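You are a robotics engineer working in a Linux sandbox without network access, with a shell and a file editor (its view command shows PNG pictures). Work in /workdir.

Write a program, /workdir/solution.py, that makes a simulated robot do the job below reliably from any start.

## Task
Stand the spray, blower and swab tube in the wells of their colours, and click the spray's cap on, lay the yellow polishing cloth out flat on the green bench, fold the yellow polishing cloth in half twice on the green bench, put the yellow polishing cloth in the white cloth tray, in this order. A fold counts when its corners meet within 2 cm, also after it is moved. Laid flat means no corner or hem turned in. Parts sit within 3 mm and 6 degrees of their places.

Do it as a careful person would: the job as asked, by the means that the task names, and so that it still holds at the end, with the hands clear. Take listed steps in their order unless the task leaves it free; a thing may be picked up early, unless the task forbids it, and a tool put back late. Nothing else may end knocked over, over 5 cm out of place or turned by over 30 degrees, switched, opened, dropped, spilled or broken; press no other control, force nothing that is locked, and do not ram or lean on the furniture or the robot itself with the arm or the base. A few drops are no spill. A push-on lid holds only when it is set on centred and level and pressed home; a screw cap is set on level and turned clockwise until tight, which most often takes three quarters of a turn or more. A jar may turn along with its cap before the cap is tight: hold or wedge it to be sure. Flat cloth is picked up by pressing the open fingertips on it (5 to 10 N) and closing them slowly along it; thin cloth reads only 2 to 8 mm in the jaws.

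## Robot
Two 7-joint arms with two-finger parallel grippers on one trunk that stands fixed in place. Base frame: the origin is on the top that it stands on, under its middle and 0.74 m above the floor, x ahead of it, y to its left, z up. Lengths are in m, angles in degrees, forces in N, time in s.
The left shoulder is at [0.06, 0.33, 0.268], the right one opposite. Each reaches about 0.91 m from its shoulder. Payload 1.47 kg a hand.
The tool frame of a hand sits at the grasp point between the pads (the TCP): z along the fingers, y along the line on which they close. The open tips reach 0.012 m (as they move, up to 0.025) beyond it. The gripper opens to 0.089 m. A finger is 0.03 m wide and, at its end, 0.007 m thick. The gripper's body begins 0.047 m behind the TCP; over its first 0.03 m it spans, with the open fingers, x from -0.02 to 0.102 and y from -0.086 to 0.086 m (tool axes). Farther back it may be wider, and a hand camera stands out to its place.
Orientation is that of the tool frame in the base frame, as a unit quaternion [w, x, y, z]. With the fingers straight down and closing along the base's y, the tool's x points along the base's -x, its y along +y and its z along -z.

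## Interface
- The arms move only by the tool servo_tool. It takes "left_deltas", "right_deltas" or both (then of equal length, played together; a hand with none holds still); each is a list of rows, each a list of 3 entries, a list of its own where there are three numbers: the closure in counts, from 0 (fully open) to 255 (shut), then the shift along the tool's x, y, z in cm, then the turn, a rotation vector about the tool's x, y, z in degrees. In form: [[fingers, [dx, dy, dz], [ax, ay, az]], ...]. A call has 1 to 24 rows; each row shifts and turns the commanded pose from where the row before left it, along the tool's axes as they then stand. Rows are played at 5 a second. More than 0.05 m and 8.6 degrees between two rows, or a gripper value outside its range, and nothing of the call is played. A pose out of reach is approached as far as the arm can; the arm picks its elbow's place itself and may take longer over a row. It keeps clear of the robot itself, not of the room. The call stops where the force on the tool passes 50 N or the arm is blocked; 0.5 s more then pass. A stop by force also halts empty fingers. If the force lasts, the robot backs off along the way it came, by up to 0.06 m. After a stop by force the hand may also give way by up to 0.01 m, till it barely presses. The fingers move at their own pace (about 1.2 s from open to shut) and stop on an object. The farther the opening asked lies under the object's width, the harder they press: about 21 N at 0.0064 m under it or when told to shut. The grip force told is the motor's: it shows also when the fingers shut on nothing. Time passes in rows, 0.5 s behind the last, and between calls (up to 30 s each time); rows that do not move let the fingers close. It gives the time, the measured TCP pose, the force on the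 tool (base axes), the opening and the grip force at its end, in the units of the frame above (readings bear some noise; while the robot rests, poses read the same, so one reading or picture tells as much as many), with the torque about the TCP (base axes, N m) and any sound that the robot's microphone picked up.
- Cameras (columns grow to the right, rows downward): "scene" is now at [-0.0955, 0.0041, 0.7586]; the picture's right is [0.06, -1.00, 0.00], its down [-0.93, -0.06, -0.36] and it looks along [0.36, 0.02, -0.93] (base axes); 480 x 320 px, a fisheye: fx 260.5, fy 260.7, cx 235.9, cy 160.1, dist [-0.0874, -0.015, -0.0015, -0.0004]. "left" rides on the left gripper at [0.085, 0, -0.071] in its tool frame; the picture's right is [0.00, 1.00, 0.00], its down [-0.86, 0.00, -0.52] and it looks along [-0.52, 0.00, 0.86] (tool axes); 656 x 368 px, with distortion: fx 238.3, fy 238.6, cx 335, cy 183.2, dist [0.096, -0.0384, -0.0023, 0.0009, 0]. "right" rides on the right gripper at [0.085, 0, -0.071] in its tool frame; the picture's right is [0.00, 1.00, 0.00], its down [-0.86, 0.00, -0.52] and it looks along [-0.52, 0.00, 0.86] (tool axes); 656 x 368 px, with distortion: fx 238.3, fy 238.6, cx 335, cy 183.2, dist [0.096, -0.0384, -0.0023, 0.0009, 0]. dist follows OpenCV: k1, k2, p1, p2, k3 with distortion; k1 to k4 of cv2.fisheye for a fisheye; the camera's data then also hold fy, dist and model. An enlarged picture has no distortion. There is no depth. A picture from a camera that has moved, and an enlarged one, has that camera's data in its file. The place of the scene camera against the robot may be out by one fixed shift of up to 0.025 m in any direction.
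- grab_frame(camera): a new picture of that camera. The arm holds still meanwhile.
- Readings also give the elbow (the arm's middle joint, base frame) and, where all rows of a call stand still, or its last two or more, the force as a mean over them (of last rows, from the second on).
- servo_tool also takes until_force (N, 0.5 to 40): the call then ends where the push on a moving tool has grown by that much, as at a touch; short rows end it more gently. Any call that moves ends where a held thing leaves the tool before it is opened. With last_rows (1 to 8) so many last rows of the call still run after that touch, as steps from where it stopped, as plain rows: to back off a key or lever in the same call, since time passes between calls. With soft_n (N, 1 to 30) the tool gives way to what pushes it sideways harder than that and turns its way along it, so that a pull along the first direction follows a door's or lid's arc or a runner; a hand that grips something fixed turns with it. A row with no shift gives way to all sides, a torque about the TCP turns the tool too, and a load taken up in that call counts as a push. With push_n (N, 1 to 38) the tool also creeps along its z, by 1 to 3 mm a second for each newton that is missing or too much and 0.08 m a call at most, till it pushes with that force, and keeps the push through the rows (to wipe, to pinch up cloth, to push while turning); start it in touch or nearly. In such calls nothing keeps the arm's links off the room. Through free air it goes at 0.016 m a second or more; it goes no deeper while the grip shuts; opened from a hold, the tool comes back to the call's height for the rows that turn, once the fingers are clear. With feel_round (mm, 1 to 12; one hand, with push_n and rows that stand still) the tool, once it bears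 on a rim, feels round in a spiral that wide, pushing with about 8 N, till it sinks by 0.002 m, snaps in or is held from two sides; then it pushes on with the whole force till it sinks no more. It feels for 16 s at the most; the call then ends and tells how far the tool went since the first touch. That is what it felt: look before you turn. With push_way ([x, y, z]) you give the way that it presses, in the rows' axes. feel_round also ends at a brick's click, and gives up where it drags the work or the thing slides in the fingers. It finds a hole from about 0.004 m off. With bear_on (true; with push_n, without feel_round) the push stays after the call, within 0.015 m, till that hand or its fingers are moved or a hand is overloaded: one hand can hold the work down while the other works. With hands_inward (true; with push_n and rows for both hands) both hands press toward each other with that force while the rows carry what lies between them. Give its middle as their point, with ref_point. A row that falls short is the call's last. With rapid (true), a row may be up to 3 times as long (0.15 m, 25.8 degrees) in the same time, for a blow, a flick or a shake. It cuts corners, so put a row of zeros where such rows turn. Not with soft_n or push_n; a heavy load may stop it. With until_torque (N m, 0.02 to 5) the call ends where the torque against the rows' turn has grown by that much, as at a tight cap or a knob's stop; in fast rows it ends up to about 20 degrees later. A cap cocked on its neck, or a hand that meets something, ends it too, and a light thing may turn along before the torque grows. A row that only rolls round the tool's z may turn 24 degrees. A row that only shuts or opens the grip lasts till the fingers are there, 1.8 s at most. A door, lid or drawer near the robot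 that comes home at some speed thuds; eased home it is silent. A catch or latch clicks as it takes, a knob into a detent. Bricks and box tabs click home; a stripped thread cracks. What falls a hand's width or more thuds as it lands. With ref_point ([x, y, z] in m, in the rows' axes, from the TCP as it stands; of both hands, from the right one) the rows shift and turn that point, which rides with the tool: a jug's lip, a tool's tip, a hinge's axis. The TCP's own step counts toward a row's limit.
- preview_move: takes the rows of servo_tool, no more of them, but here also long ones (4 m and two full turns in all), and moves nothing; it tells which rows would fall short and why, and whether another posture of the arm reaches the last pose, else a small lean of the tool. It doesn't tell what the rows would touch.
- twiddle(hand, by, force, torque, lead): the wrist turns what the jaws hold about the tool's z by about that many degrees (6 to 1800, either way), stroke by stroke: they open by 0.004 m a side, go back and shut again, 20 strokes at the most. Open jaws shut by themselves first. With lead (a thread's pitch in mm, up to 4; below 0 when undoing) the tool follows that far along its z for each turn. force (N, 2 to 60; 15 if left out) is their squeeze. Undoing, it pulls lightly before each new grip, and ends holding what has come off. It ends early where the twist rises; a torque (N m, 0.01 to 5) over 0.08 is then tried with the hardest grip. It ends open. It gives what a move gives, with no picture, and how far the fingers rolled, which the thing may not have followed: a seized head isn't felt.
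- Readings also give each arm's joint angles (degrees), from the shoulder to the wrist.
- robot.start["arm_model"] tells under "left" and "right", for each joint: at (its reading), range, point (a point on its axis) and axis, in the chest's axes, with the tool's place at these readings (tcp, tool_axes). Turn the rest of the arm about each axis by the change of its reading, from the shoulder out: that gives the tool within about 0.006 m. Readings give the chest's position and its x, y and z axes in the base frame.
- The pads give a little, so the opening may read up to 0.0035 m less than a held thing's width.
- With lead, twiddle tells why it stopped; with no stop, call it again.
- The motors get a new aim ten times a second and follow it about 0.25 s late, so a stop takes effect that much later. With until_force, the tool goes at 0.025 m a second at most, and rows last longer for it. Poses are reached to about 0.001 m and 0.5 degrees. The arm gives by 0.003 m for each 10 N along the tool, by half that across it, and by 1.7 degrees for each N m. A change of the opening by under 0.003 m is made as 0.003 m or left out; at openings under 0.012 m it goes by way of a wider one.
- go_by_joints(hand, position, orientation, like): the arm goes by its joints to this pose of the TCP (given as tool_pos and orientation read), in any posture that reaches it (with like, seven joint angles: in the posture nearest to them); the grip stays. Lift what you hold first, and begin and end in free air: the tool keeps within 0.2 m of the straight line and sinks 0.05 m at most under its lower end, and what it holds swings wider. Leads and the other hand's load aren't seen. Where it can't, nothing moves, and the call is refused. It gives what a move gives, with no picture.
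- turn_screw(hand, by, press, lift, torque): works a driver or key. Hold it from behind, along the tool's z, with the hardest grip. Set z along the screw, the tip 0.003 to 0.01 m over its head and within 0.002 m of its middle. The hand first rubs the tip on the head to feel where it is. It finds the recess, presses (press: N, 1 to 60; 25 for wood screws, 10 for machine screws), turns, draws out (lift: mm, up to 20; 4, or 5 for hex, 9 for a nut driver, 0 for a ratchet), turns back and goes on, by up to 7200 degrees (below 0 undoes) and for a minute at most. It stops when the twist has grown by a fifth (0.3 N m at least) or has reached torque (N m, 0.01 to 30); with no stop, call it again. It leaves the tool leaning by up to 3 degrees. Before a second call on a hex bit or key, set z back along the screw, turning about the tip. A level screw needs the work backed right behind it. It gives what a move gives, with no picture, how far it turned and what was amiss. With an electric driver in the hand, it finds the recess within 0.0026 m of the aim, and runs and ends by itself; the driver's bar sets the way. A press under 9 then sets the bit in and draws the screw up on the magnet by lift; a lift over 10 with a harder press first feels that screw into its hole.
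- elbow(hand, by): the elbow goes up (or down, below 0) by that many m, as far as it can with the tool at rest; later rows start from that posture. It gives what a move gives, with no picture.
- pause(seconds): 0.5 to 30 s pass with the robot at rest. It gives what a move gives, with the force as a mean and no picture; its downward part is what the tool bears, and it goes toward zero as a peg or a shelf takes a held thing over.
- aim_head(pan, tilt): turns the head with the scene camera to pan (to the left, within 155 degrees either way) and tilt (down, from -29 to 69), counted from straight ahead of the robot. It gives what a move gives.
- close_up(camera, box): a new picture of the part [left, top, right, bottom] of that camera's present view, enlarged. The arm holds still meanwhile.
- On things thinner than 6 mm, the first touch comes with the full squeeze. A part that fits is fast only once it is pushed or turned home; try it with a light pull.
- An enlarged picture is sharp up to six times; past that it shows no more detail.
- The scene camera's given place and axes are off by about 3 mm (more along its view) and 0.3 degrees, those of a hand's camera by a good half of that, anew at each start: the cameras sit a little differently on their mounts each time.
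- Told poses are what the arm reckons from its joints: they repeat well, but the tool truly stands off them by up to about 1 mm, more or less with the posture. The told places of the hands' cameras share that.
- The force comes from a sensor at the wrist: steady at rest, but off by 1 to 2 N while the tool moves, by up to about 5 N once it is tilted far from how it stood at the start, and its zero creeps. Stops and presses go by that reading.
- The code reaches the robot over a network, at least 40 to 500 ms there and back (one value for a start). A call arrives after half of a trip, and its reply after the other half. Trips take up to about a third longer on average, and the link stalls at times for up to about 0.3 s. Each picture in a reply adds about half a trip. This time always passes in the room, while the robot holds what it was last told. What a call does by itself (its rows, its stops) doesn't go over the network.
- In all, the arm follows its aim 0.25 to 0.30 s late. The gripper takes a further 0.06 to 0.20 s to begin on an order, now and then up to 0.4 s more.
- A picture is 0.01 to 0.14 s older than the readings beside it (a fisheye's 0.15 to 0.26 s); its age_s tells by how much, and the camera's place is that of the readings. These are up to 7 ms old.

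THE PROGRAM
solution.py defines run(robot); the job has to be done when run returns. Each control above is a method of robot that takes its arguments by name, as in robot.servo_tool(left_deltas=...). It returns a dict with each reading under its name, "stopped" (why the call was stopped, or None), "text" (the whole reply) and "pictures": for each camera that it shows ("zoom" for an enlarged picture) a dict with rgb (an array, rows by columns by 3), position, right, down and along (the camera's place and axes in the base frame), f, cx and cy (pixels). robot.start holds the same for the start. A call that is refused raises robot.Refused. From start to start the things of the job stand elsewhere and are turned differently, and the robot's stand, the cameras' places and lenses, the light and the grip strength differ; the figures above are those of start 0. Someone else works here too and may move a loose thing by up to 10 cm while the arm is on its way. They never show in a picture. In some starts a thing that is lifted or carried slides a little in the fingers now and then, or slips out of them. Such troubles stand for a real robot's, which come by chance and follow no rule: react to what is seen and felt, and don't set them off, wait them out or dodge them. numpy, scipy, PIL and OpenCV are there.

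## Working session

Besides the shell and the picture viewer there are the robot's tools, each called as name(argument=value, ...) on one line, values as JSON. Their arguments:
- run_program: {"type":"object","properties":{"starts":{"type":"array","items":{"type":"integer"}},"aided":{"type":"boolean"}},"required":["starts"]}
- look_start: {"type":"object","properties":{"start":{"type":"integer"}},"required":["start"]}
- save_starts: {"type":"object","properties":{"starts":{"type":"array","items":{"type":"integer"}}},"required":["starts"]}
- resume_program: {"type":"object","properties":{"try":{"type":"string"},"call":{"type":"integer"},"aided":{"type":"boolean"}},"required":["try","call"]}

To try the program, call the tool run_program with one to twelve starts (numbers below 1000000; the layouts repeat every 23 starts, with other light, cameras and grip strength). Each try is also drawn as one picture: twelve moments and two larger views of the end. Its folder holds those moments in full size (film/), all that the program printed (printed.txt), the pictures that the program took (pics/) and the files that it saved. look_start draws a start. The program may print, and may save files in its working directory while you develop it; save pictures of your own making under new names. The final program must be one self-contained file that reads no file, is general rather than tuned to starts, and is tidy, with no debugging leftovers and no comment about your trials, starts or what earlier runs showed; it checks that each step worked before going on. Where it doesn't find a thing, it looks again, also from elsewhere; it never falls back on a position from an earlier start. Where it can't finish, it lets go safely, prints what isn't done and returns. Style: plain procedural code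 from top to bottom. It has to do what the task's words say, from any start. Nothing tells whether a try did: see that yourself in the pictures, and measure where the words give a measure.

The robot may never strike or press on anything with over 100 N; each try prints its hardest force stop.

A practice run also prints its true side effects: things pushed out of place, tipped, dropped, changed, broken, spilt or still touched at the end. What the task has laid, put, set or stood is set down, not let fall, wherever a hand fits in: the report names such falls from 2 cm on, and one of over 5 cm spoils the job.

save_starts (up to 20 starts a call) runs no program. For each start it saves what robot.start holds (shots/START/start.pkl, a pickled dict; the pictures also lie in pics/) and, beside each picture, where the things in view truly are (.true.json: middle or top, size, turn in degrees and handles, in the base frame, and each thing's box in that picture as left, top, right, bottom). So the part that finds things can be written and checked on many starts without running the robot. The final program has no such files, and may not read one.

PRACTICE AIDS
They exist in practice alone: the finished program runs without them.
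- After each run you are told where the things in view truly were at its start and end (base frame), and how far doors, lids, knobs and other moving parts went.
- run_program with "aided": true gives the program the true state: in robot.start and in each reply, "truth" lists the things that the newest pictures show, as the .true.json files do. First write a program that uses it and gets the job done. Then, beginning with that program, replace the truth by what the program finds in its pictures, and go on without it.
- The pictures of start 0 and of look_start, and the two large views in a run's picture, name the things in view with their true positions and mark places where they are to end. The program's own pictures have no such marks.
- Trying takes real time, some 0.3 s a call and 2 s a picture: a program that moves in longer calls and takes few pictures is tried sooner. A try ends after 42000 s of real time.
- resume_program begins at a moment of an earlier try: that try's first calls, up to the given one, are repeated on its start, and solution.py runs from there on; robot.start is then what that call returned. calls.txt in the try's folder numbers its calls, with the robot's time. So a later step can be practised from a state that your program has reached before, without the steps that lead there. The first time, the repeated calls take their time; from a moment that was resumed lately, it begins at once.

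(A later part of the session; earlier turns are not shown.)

```bash
cd /workdir && cat src/*.py | diff - solution.py && echo same && wc -l solution.py
```

```text
same
1926 solution.py
```

```bash
cd /workdir && sed -n 1,520p solution.py
```

```text
"""Racks a spray, a blower and a swab tube, caps the spray, then spreads, folds and stows a cloth.

Lengths are in m and angles in degrees. A pose is a pair (position, rotation matrix) in the base frame.
"""
import itertools

import cv2
import numpy as np
from scipy import ndimage, optimize
from scipy.spatial.transform import Rotation

HANDS = ("left", "right")
SIDE = {"left": 1, "right": -1}
UP = np.array([0.0, 0.0, 1.0])
OPEN = 0.0888
FINGER_REACH = 0.0245  # from the TCP to the tips of nearly shut fingers
WALL_X = -0.19
TRAVEL_Z = 0.23        # at this height a hand passes over everything on the bench

state = {}             # the robot, its last readings and what is known of the bench


class Trouble(Exception):
    """A step did not work."""


# ---------------------------------------------------------------- geometry

def vec(*values):
    return np.array(values, float)


def norm(v):
    return np.sqrt(np.square(v).sum(-1))


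def unit(v):
    return v / max((v @ v) ** 0.5, 1e-9)


def cross(a, b):
    return vec(a[1] * b[2] - a[2] * b[1], a[2] * b[0] - a[0] * b[2], a[0] * b[1] - a[1] * b[0])


def at_height(point, z):
    return vec(point[0], point[1], z)


def heading(yaw):
    return vec(np.cos(np.radians(yaw)), np.sin(np.radians(yaw)), 0)


def yaw_of(v):
    return np.degrees(np.arctan2(v[1], v[0]))


def wrap(angle):
    return (angle + 180) % 360 - 180


def turn(axis, angle):
    return cv2.Rodrigues(np.radians(angle) * np.asarray(axis, float))[0]


def angle_about(axis, a, b):
    return np.degrees(np.arctan2(cross(a, b) @ axis, a @ b))


def downward(yaw, tilt=0):
    """Fingers down, the camera on the side of yaw; tilt leans the fingers toward that side."""
    return turn(UP, yaw) @ np.diag([1.0, -1.0, -1.0]) @ turn([0, 1, 0], tilt)


def shifted(pose, shift):
    return pose[0] + shift, pose[1]


def between(a, b, share):
    spin = Rotation.from_matrix(a[1].T @ b[1]).as_rotvec()
    return a[0] + (b[0] - a[0]) * share, a[1] @ cv2.Rodrigues(spin * share)[0]


def turn_between(a, b):
    return np.degrees(np.arccos(np.clip((np.trace(a[1].T @ b[1]) - 1) / 2, -1, 1)))


# ---------------------------------------------------------------- reach and clearance

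def shoulder(hand):
    return vec(0.06, 0.33 * SIDE[hand], 0.268)


def posture(hand, pose):
    """Joint angles, elbow and wrist of an easy elbow-up posture for a pose, or None if there is none."""
    upper, fore = 0.2977, 0.3512
    along = pose[1][:, 2]
    knuckle = pose[0] - 0.247 * along - shoulder(hand)
    offset = unit(cross(along, cross(UP, knuckle)))
    for _ in range(12):
        wrist = knuckle - 0.076 * offset
        out, span = unit(at_height(wrist, 0)), min(max(norm(wrist), 0.1), 0.645)
        lean = np.arctan2(wrist @ out, wrist[2]) - np.arccos((upper**2 + span**2 - fore**2) / (2 * upper * span))
        elbow = upper * (out * np.sin(lean) + UP * np.cos(lean))
        slope = np.arctan2((wrist - elbow) @ out, (wrist - elbow)[2]) + np.radians(12.75)
        forearm = out * np.sin(slope) + UP * np.cos(slope)
        wanted = unit(forearm - (forearm @ along) * along)
        wanted *= np.sign(wanted @ cross(along, cross(UP, out)))
        miss, offset = norm(wanted - offset), unit(offset + 1.5 * wanted)
        if miss < 0.01:
            break
    hinge, mirror, j2 = cross(offset, along), -SIDE[hand], np.degrees(lean) - 10.16
    joints = vec(mirror * yaw_of(out), j2, 0, (np.degrees(slope) - j2) % 360,
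                 mirror * angle_about(forearm, cross(UP, out), hinge), angle_about(hinge, forearm, along),
                 mirror * angle_about(along, offset, pose[1][:, 0]))
    easy = (miss < 0.05 and span < 0.635 and abs(joints[0]) < 125 and joints[3] < 177 and abs(joints[4]) < 75
            and -85 < joints[5] < 165 and abs(joints[6]) < 166 and shoulder(hand)[0] + elbow[0] > WALL_X + 0.135)
    return (joints, shoulder(hand) + elbow, shoulder(hand) + wrist) if easy else None


def finger_reach(width):
    """From the TCP to the fingertips, which move in arcs."""
    return np.interp(width, (0, 0.022, 0.044, 0.067, OPEN), (FINGER_REACH, 0.0253, 0.0238, 0.0196, 0.0123))


def hand_spheres(pose, width):
    """Spheres (x, y, z, radius) that cover a hand with this opening."""
    tip = min(finger_reach(width), FINGER_REACH)
    spheres = [(0.091, 0, -0.083, 0.023), (0.055, 0, -0.11, 0.012), (-0.045, 0, -0.1, 0.025),
               (0, 0, -0.072, 0.026), (0, 0, -0.17, 0.042), (0, 0, -0.225, 0.048)]
    for s in (-1, 1):
        spheres += [(0, s * 0.027, -0.072, 0.026), (0, s * 0.017, -0.115, 0.037),
                    (0, s * (0.042 + 0.34 * width), -0.056, 0.016), (0, s * (width / 2 + 0.008), -0.025, 0.015)]
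        spheres += [(x, s * (width / 2 + 0.005), z, 0.007) for x in (-0.009, 0.009) for z in (tip - 0.006, 0)]
    spheres = np.array(spheres)
    return np.c_[pose[0] + spheres[:, :3] @ pose[1].T, spheres[:, 3]]


def link_spheres(start, end):
    """Spheres that cover a link of an arm."""
    return np.c_[np.linspace(start, end, 6), np.full(6, 0.055)]


def gap_to_posts(spheres, posts):
    """The least gap between spheres and upright cylinders (x, y, radius, top)."""
    posts = np.array(posts, float).reshape(-1, 4)
    aside = norm(spheres[:, None, :2] - posts[:, :2]) - posts[:, 2]
    above = spheres[:, None, 2] - posts[:, 3]
    gaps = np.hypot(np.maximum(aside, 0), np.maximum(above, 0)) - spheres[:, None, 3]
    return gaps.min(initial=1.0)


def robot_posts():
    return [(0, 0, 0.05, 1.0)] + [(*shoulder(hand)[:2], 0.065, 0.36) for hand in HANDS]


def parked_arm(hand):
    """An upright cylinder round the other arm where it is parked; the robot does not let a hand swing into it."""
    return *(shoulder(hand)[:2] * [1, -1]), 0.125, 1.0


def backed_off(pose, distance):
    return shifted(pose, -distance * pose[1][:, 2])


def raised(pose, z):
    return at_height(pose[0], max(z, pose[0][2])), pose[1]


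def unfolded(hand, pose, radius=0.3):
    """A pose shifted outward till the wrist is this far from the shoulder, lest the elbow swing back to the wall."""
    wrist = at_height(backed_off(pose, 0.247)[0] - shoulder(hand), 0)
    return shifted(pose, max(radius - norm(wrist), 0) * unit(wrist))


def approach(hand, pose):
    """The poses from travel height down to a pose."""
    return [unfolded(hand, raised(backed_off(pose, 0.1), TRAVEL_Z)), shifted(backed_off(pose, 0.045), 0.03 * UP),
            backed_off(pose, 0.025), pose]


# ---------------------------------------------------------------- moving

def command(name, **arguments):
    robot = state["robot"]
    try:
        reply = getattr(robot, name)(**arguments)
    except robot.Refused as refusal:
        raise Trouble(f"{name} was refused: {refusal}")
    if "left_tool_pos" in reply:
        take_readings(reply)
    state["heard"] += str(reply.get("heard") or "")
    return reply


def take_readings(reply):
    state["readings"] = reply
    for hand in HANDS:
        w, x, y, z = reading(hand, "orientation")
        state["pose"][hand] = vec(*reading(hand, "tool_pos")), Rotation.from_quat([x, y, z, w]).as_matrix()


def reading(hand, name):
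    return state["readings"][f"{hand}_{name}"]


def pose_of(hand):
    return state["pose"][hand]


def play(paths, openings=None, **options):
    """Sends the hands through lists of poses and of openings, one row each. Returns why they stopped early, or None."""
    rows = {}
    for hand, path in paths.items():
        widths = [state["opening"][hand]] * len(path) if openings is None else openings
        state["opening"][hand] = widths[-1]
        rows[hand] = [[int(round(255 * (1 - width / OPEN))), (100 * a[1].T @ (b[0] - a[0])).tolist(),
                       Rotation.from_matrix(a[1].T @ b[1]).as_rotvec(degrees=True).round(6).tolist()]
                      for width, a, b in zip(widths, [pose_of(hand)] + path, path)]
    for first in range(0, len(path), 24):
        part = {f"{hand}_deltas": rows[hand][first:first + 24] for hand in rows}
        stopped = command("servo_tool", **part, **options)["stopped"]
        if stopped:
            return stopped
    return None


def glide(*waypoints, step=0.04, **options):
    """Moves straight through waypoints ({hand: pose}). Returns why it stopped early, or None."""
    last = {hand: pose_of(hand) for hand in waypoints[0]}
    paths = {hand: [] for hand in last}
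    for goal in waypoints:
        count = 1 + int(max(max(norm(goal[hand][0] - last[hand][0]) / step,
                                turn_between(last[hand], goal[hand]) / 8) for hand in goal))
        for hand in goal:
            paths[hand] += [between(last[hand], goal[hand], (k + 1) / count) for k in range(count)]
        last = goal
    return play(paths, **options)


def move(*waypoints, step=0.04):
    """Moves straight through waypoints and makes sure that the hands arrived."""
    stopped = glide(*waypoints, step=step)
    if stopped or any(norm(pose_of(hand)[0] - pose[0]) > 0.012 for hand, pose in waypoints[-1].items()):
        raise Trouble(f"a move fell short ({stopped or 'out of reach'})")


def set_opening(hands, width):
    play({hand: [pose_of(hand)] for hand in hands}, [width])


def swing(hand, pose):
    """Takes an empty hand by its joints through free air, into an easy posture; a wide swing takes two steps."""
    easy = posture(hand, pose)
    if easy is None:
        raise Trouble("a pose is out of easy reach")
    start, end = (yaw_of(point - shoulder(hand)) for point in (pose_of(hand)[0], pose[0]))
    if abs(end - start) > 95:
        bearing = (start + end) / 2
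        swing(hand, (shoulder(hand) + 0.4 * heading(bearing), downward(bearing)))
    x, y, z, w = Rotation.from_matrix(pose[1]).as_quat().tolist()
    stopped = command("go_by_joints", hand=hand, position=pose[0].tolist(), orientation=[w, x, y, z],
                      like=easy[0].tolist())["stopped"]
    if stopped:
        raise Trouble(f"a move fell short ({stopped})")


# ---------------------------------------------------------------- seeing

def project(picture, points):
    """Pixel places of points in the base frame."""
    seen = (np.asarray(points) - picture["position"]) @ picture["axes"].T
    depth = np.maximum(seen[..., 2], 1e-3)
    x, y = seen[..., 0] / depth, seen[..., 1] / depth
    k1, k2, p1, p2, k3 = picture["dist"]
    r2 = np.minimum(x * x + y * y, 3)
    scale = 1 + r2 * (k1 + r2 * (k2 + r2 * k3))
    x, y = x * scale + 2 * p1 * x * y + p2 * (r2 + 2 * x * x), y * scale + 2 * p2 * x * y + p1 * (r2 + 2 * y * y)
    return np.stack([picture["cx"] + picture["f"] * x, picture["cy"] + picture["fy"] * y], -1)


def point_under(picture, pixel, z):
    """The point at height z that a pixel shows."""
    lens = vec([picture["f"], 0, picture["cx"]], [0, picture["fy"], picture["cy"]], [0, 0, 1])
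    ray = np.append(cv2.undistortPoints(vec([pixel]), lens, vec(*picture["dist"])).ravel(), 1) @ picture["axes"]
    return picture["position"] + ray * (z - picture["position"][2]) / min(ray[2], -1e-3)


def ramp(values, low, high):
    return np.clip((values - low) / (high - low), 0, 1)


def develop(hand, shot):
    """Adds the corrected camera place and a map of each colour, judged against the bench's green.

    The camera's place is steadier than the tool's readings, so the hand's pose is taken from it."""
    picture = {"fy": shot["f"], "dist": np.zeros(5), **shot, "blurred": {},
               "axes": np.array([shot["right"], shot["down"], shot["along"]])}
    position, axes = pose_of(hand)
    mount = state["mount"].setdefault(hand, dict(
        picture, position=(shot["position"] - position) @ axes, axes=picture["axes"] @ axes, shift=np.zeros(3)))
    axes = Rotation.from_matrix(picture["axes"].T @ mount["axes"]).as_matrix()
    state["pose"][hand] = shot["position"] - axes @ mount["position"], axes
    picture["position"] = shot["position"] + axes @ mount["shift"]
    picture["smooth"] = cv2.GaussianBlur(np.float32(shot["rgb"]), (0, 0), 0.8)
    r, g, b = cv2.split(picture["smooth"] + 4)
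    warm, cold = np.log(r / g), np.log(b / g)
    greenish = (warm > -0.7) & (warm < -0.12) & (cold > -0.35) & (cold < 0.1) & (cold > warm)
    if greenish.mean() > 0.12 or hand not in state["bench_colour"]:
        state["bench_colour"][hand] = [np.median(channel[greenish]) for channel in (warm, cold, g)]
    bench_warm, bench_cold, bench_light = state["bench_colour"][hand]
    warm, cold, light = warm - bench_warm, cold - bench_cold, g / bench_light
    blue = cold - 0.5 * warm
    picture["light"] = light
    picture["colour"] = {
        "red": ramp(warm + np.minimum(cold, 0), 0.4, 0.9),
        "green": ramp(np.minimum(-warm, -cold), 0.04, 0.24),
        "blue": ramp(blue, 0.08, 0.28),
        "navy": ramp(blue, 0.2, 0.5),
        "pale": ramp(blue, 0.15, 0.28) * ramp(-blue, -0.55, -0.42) * ramp(light, 0.7, 0.9),
        "yellow": ramp(np.minimum(-cold, 2 * warm), 0.15, 0.75),
        "white": ramp(warm, 0.04, 0.16) * ramp(-np.abs(blue), -0.3, -0.2) * ramp(light, 0.8, 1.1),
        "bench": ramp(-np.maximum(np.abs(warm), 2 * np.abs(cold)), -0.22, -0.14) * ramp(light, 0.3, 0.5),
        "dark": ramp(-light, -0.85, -0.4)}
    return picture


def photograph(hand):
    return develop(hand, command("grab_frame", camera=hand)["pictures"][hand])


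def close_up(hand, points, margin=12):
    """An enlarged picture of these points, taken by a hand's camera."""
    position, axes = pose_of(hand)
    mount = state["mount"][hand]
    pixels = project(dict(mount, position=position + axes @ mount["position"], axes=mount["axes"] @ axes.T),
                     np.reshape(points, (-1, 3)))
    size = vec(*mount["rgb"].shape[1::-1])
    half = size / 2 * np.clip(((np.ptp(pixels, axis=0) + 2 * margin) / size).max(), 0.25, 1)
    middle = np.clip((pixels.min(0) + pixels.max(0)) / 2, half, size - half)
    box = [int(edge) for edge in (*(middle - half), *(middle + half))]
    return develop(hand, command("close_up", camera=hand, box=box)["pictures"]["zoom"])


def sample(image, pixels):
    pixels = np.float32(pixels)
    return cv2.remap(image, pixels.reshape(-1, pixels.shape[-2], 2), None, cv2.INTER_LINEAR)


def in_view(picture, points):
    pixels = project(picture, points)
    return np.all((pixels > 2) & (pixels < vec(*picture["rgb"].shape[1::-1]) - 4), -1)


def bench_grid(cell):
    """The points of a map of the bench's top; rows run along x, columns along y."""
    x, y = np.mgrid[WALL_X:0.8:cell, -0.7:0.7:cell]
    return np.stack([x, y, 0 * x], -1)


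def outline(picture, points, count=96):
    """Spots along the outline of a convex body in a picture, their outward normals, and its length."""
    hull = cv2.convexHull(np.float32(project(picture, points)))[:, 0]
    edges = np.roll(hull, -1, 0) - hull
    ends = np.cumsum(norm(edges) + 1e-6)
    marks = (np.arange(count) + 0.5) / count * ends[-1]
    index = np.searchsorted(ends, marks)
    ways = edges[index] / (norm(edges[index])[:, None] + 1e-6)
    return hull[index] + edges[index] - ways * (ends[index] - marks)[:, None], ways[:, ::-1] * [1, -1], ends[-1]


def contrast(picture, parts, gap, crisp=False):
    """How much of the outlines of coloured parts (colour, points) lies on that colour's border: 0 to 1.

    With crisp, a spot counts most where it lies on the very middle of the picture's edge."""
    total = length = 0
    for colour, points in parts:
        if (colour, gap) not in picture["blurred"]:
            picture["blurred"][colour, gap] = cv2.GaussianBlur(picture["colour"][colour], (0, 0), gap / 2)
        spots, outward, size = outline(picture, points)
        inside, outside = sample(picture["blurred"][colour, gap], [spots - gap * outward, spots + gap * outward])
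        worth = inside - outside
        if crisp:
            a, b, c, d = sample(picture["smooth"], [spots + k * outward for k in (-3.5, -0.8, 0.8, 3.5)])
            worth = np.maximum(worth, 0) * norm(b - c) / (norm(a - d) + 12)
        total, length = total + worth.mean() * size, length + size
    return total / length


def fit(picture, model, guess, reach):
    """Adjusts the parameters of model(parameters), starting about reach around a guess.

    Returns the score and the parameters."""
    best, reach = np.array(guess, float), np.array(reach)
    pixels = reach[0] * picture["f"] / norm(model(best)[0][1].mean(0) - picture["position"])
    for gap, crisp in ((np.clip(round(pixels), 2, 16), False), (np.clip(round(pixels / 3), 2, 5), False), (3, True)):
        steps = reach * (0.7 if crisp else gap) / pixels
        best = best + steps * optimize.minimize(
            lambda v: -contrast(picture, model(best + v * steps), gap, crisp), np.zeros(len(best)),
            method="Nelder-Mead", options=dict(initial_simplex=np.eye(len(best) + 1, len(best), -1),
                                               xatol=0.06, fatol=1, maxfev=150)).x
    return contrast(picture, model(best), 2), best


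def best_of(fits):
    return max(fits, key=lambda found: found[0], default=(0, (np.zeros(3), UP)))


def blobs(picture, colour, least=12):
    """The middles of the largest patches of a colour."""
    patches = cv2.morphologyEx(np.uint8(picture["colour"][colour] > 0.5), cv2.MORPH_OPEN, np.ones((3, 3)))
    _, _, stats, middles = cv2.connectedComponentsWithStats(patches)
    areas = stats[1:, cv2.CC_STAT_AREA]
    return [middles[1 + k] for k in np.argsort(-areas)[:6] if areas[k] >= least]


def blank(picture, parts):
    """A copy of a picture without the colours of these parts."""
    colours = dict(picture["colour"])
    for colour, points in parts:
        cover = np.ones_like(colours[colour])
        cv2.fillConvexPoly(cover, cv2.convexHull(np.int32(np.clip(project(picture, points), -5000, 5000))), 0)
        for name in ("blue", "navy", "pale") if colour in ("blue", "navy") else (colour,):
            colours[name] = colours[name] * cv2.erode(cover, np.ones((5, 5)))
    return dict(picture, colour=colours, blurred={})


def fingertips(pose):
    corners = [itertools.product((-0.0138, 0.0162), (s * 0.0444, s * 0.0514), (-0.007, 0.0103)) for s in (-1, 1)]
    return [("dark", pose[0] + vec(*box) @ pose[1].T) for box in corners]


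def calibrate_camera(hand):
    """Finds how a hand's camera truly sits, from where it sees the open fingertips."""
    photograph(hand)
    picture = close_up(hand, [points for _, points in fingertips(pose_of(hand))])
    pose = pose_of(hand)
    score, shift = fit(picture, lambda v: fingertips(shifted(pose, -pose[1] @ v)), np.zeros(3), [0.002] * 3)
    if score > 0.25 and norm(shift) < 0.008:
        state["mount"][hand]["shift"] += shift


# ---------------------------------------------------------------- the things on the bench

# Each thing is round: its coloured bands and its bulk are lists of (height, radius). The middle of the pads
# takes it at "grip" (height, thickness) where it stands, else at "waist". A thing's place is a pair (foot, axis).
THINGS = {
    "spray": dict(colour="pale", radius=0.017, height=0.11, grip=(0.068, 0.0335), waist=(0.062, 0.0335), bands=[
        ("blue", [(0, 0.0168), (0.0145, 0.0168)]), ("blue", [(0.0563, 0.0173), (0.079, 0.0168), (0.086, 0.008)])],
        bulk=[(0.086, 0.017), (0.116, 0.0135)], mark=("navy", 0.064)),
    "blower": dict(colour="red", radius=0.023, height=0.125, grip=(0.081, 0.014), waist=(0.03, 0.046), bands=[
        ("red", [(0, 0.023), (0.0432, 0.023), (0.075, 0.007)]), ("dark", [(0.077, 0.0073), (0.124, 0.002)])],
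        bulk=[(0.055, 0.023), (0.075, 0.016), (0.125, 0.007)], mark=("red", 0.01)),
    "swab tube": dict(colour="green", radius=0.0145, height=0.09, grip=(0.07, 0.029), waist=(0.055, 0.028), bands=[
        ("green", [(0, 0.0138), (0.0325, 0.0138)]), ("green", [(0.07, 0.0138), (0.08, 0.0145), (0.09, 0.0145)])],
        bulk=[(0.09, 0.015)], mark=("green", 0.026)),
    "cap": dict(colour="navy", radius=0.0135, height=0.03, grip=(0.024, 0.0266), waist=(0.024, 0.0266), bands=[
        ("navy", [(0, 0.0133), (0.0285, 0.0133)])],
        bulk=[(0.03, 0.0135)], mark=("navy", 0.015))}
WELL_OF = {"spray": "blue", "blower": "red", "swab tube": "green"}
WELL_RADIUS = {"green": 0.0187, "red": 0.0278, "blue": 0.0217}
WELL_FLOOR, WELL_RIM = 0.005, 0.0335
TRAY_HALF, TRAY_FLOOR, TRAY_RIM = vec(0.12, 0.10, 0), 0.004, 0.025
CIRCLE = np.array([heading(angle)[:2] for angle in range(0, 360, 12)])


def round_parts(bands, foot, axis=UP):
    a = unit(cross(axis, [0.3, 0.5, 0.01]))
    ring = CIRCLE @ [a, cross(axis, a)]
    return [(colour, np.vstack([foot + height * axis + radius * ring for height, radius in profile]))
            for colour, profile in bands]


def thing_parts(name, foot, axis=UP):
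    return round_parts(THINGS[name]["bands"], foot, axis)


def thing_points(name, place):
    return np.vstack([points for _, points in thing_parts(name, *place)])


def thing_spheres(name, place):
    """Spheres (x, y, z, radius) along a thing's axis that make up its bulk."""
    thing = THINGS[name]
    heights = np.arange(0.008, thing["height"], 0.012)
    radii = [next(radius for top, radius in thing["bulk"] if top >= height) for height in heights]
    return [(*(place[0] + max(height, 0.7 * radius) * place[1]), radius) for height, radius in zip(heights, radii)]


def well_parts(colour, middle):
    radius = WELL_RADIUS[colour]
    return round_parts([(colour, [(WELL_FLOOR, radius), (WELL_RIM, radius)])], at_height(middle, 0))


def tray_parts(x, y, yaw):
    corners = vec(*itertools.product((-1, 1), (-1, 1), (0,))) * TRAY_HALF @ turn(UP, yaw).T + [x, y, 0]
    return [("white", np.vstack([corners + 0.002 * UP, corners + TRAY_RIM * UP]))]


def in_work_area(point):
    return WALL_X < point[0] < 0.75 and abs(point[1]) < 0.6


def find_wells(picture):
    """The middles of the rack's wells by colour, or None: three rings in a close row."""
    rings = {colour: [] for colour in WELL_RADIUS}
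    for colour, found in rings.items():
        for pixel in blobs(picture, colour):
            guess = point_under(picture, pixel, 0.02)
            if in_work_area(guess):
                found.append(fit(picture, lambda v: well_parts(colour, v), guess[:2], [0.008] * 2))
    for trio in sorted(itertools.product(*rings.values()), key=lambda trio: -sum(score for score, _ in trio)):
        gaps = sorted(norm(a[1] - b[1]) for a, b in itertools.combinations(trio, 2))
        if min(score for score, _ in trio) > 0.5 and gaps[1] < 0.075 and gaps[0] + gaps[1] - gaps[2] < 0.003:
            return {colour: at_height(middle, WELL_FLOOR) for colour, (_, middle) in zip(rings, trio)}
    return None


def find_tray(picture):
    """The tray's (x, y, yaw), or None."""
    fits = [fit(picture, lambda v: tray_parts(*v), [*guess[:2], yaw], [0.02, 0.02, 8])
```

```bash
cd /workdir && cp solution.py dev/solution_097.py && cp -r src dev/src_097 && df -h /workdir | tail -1
```

```text
/dev/vda        252G  3.8G   78G   5% /
```

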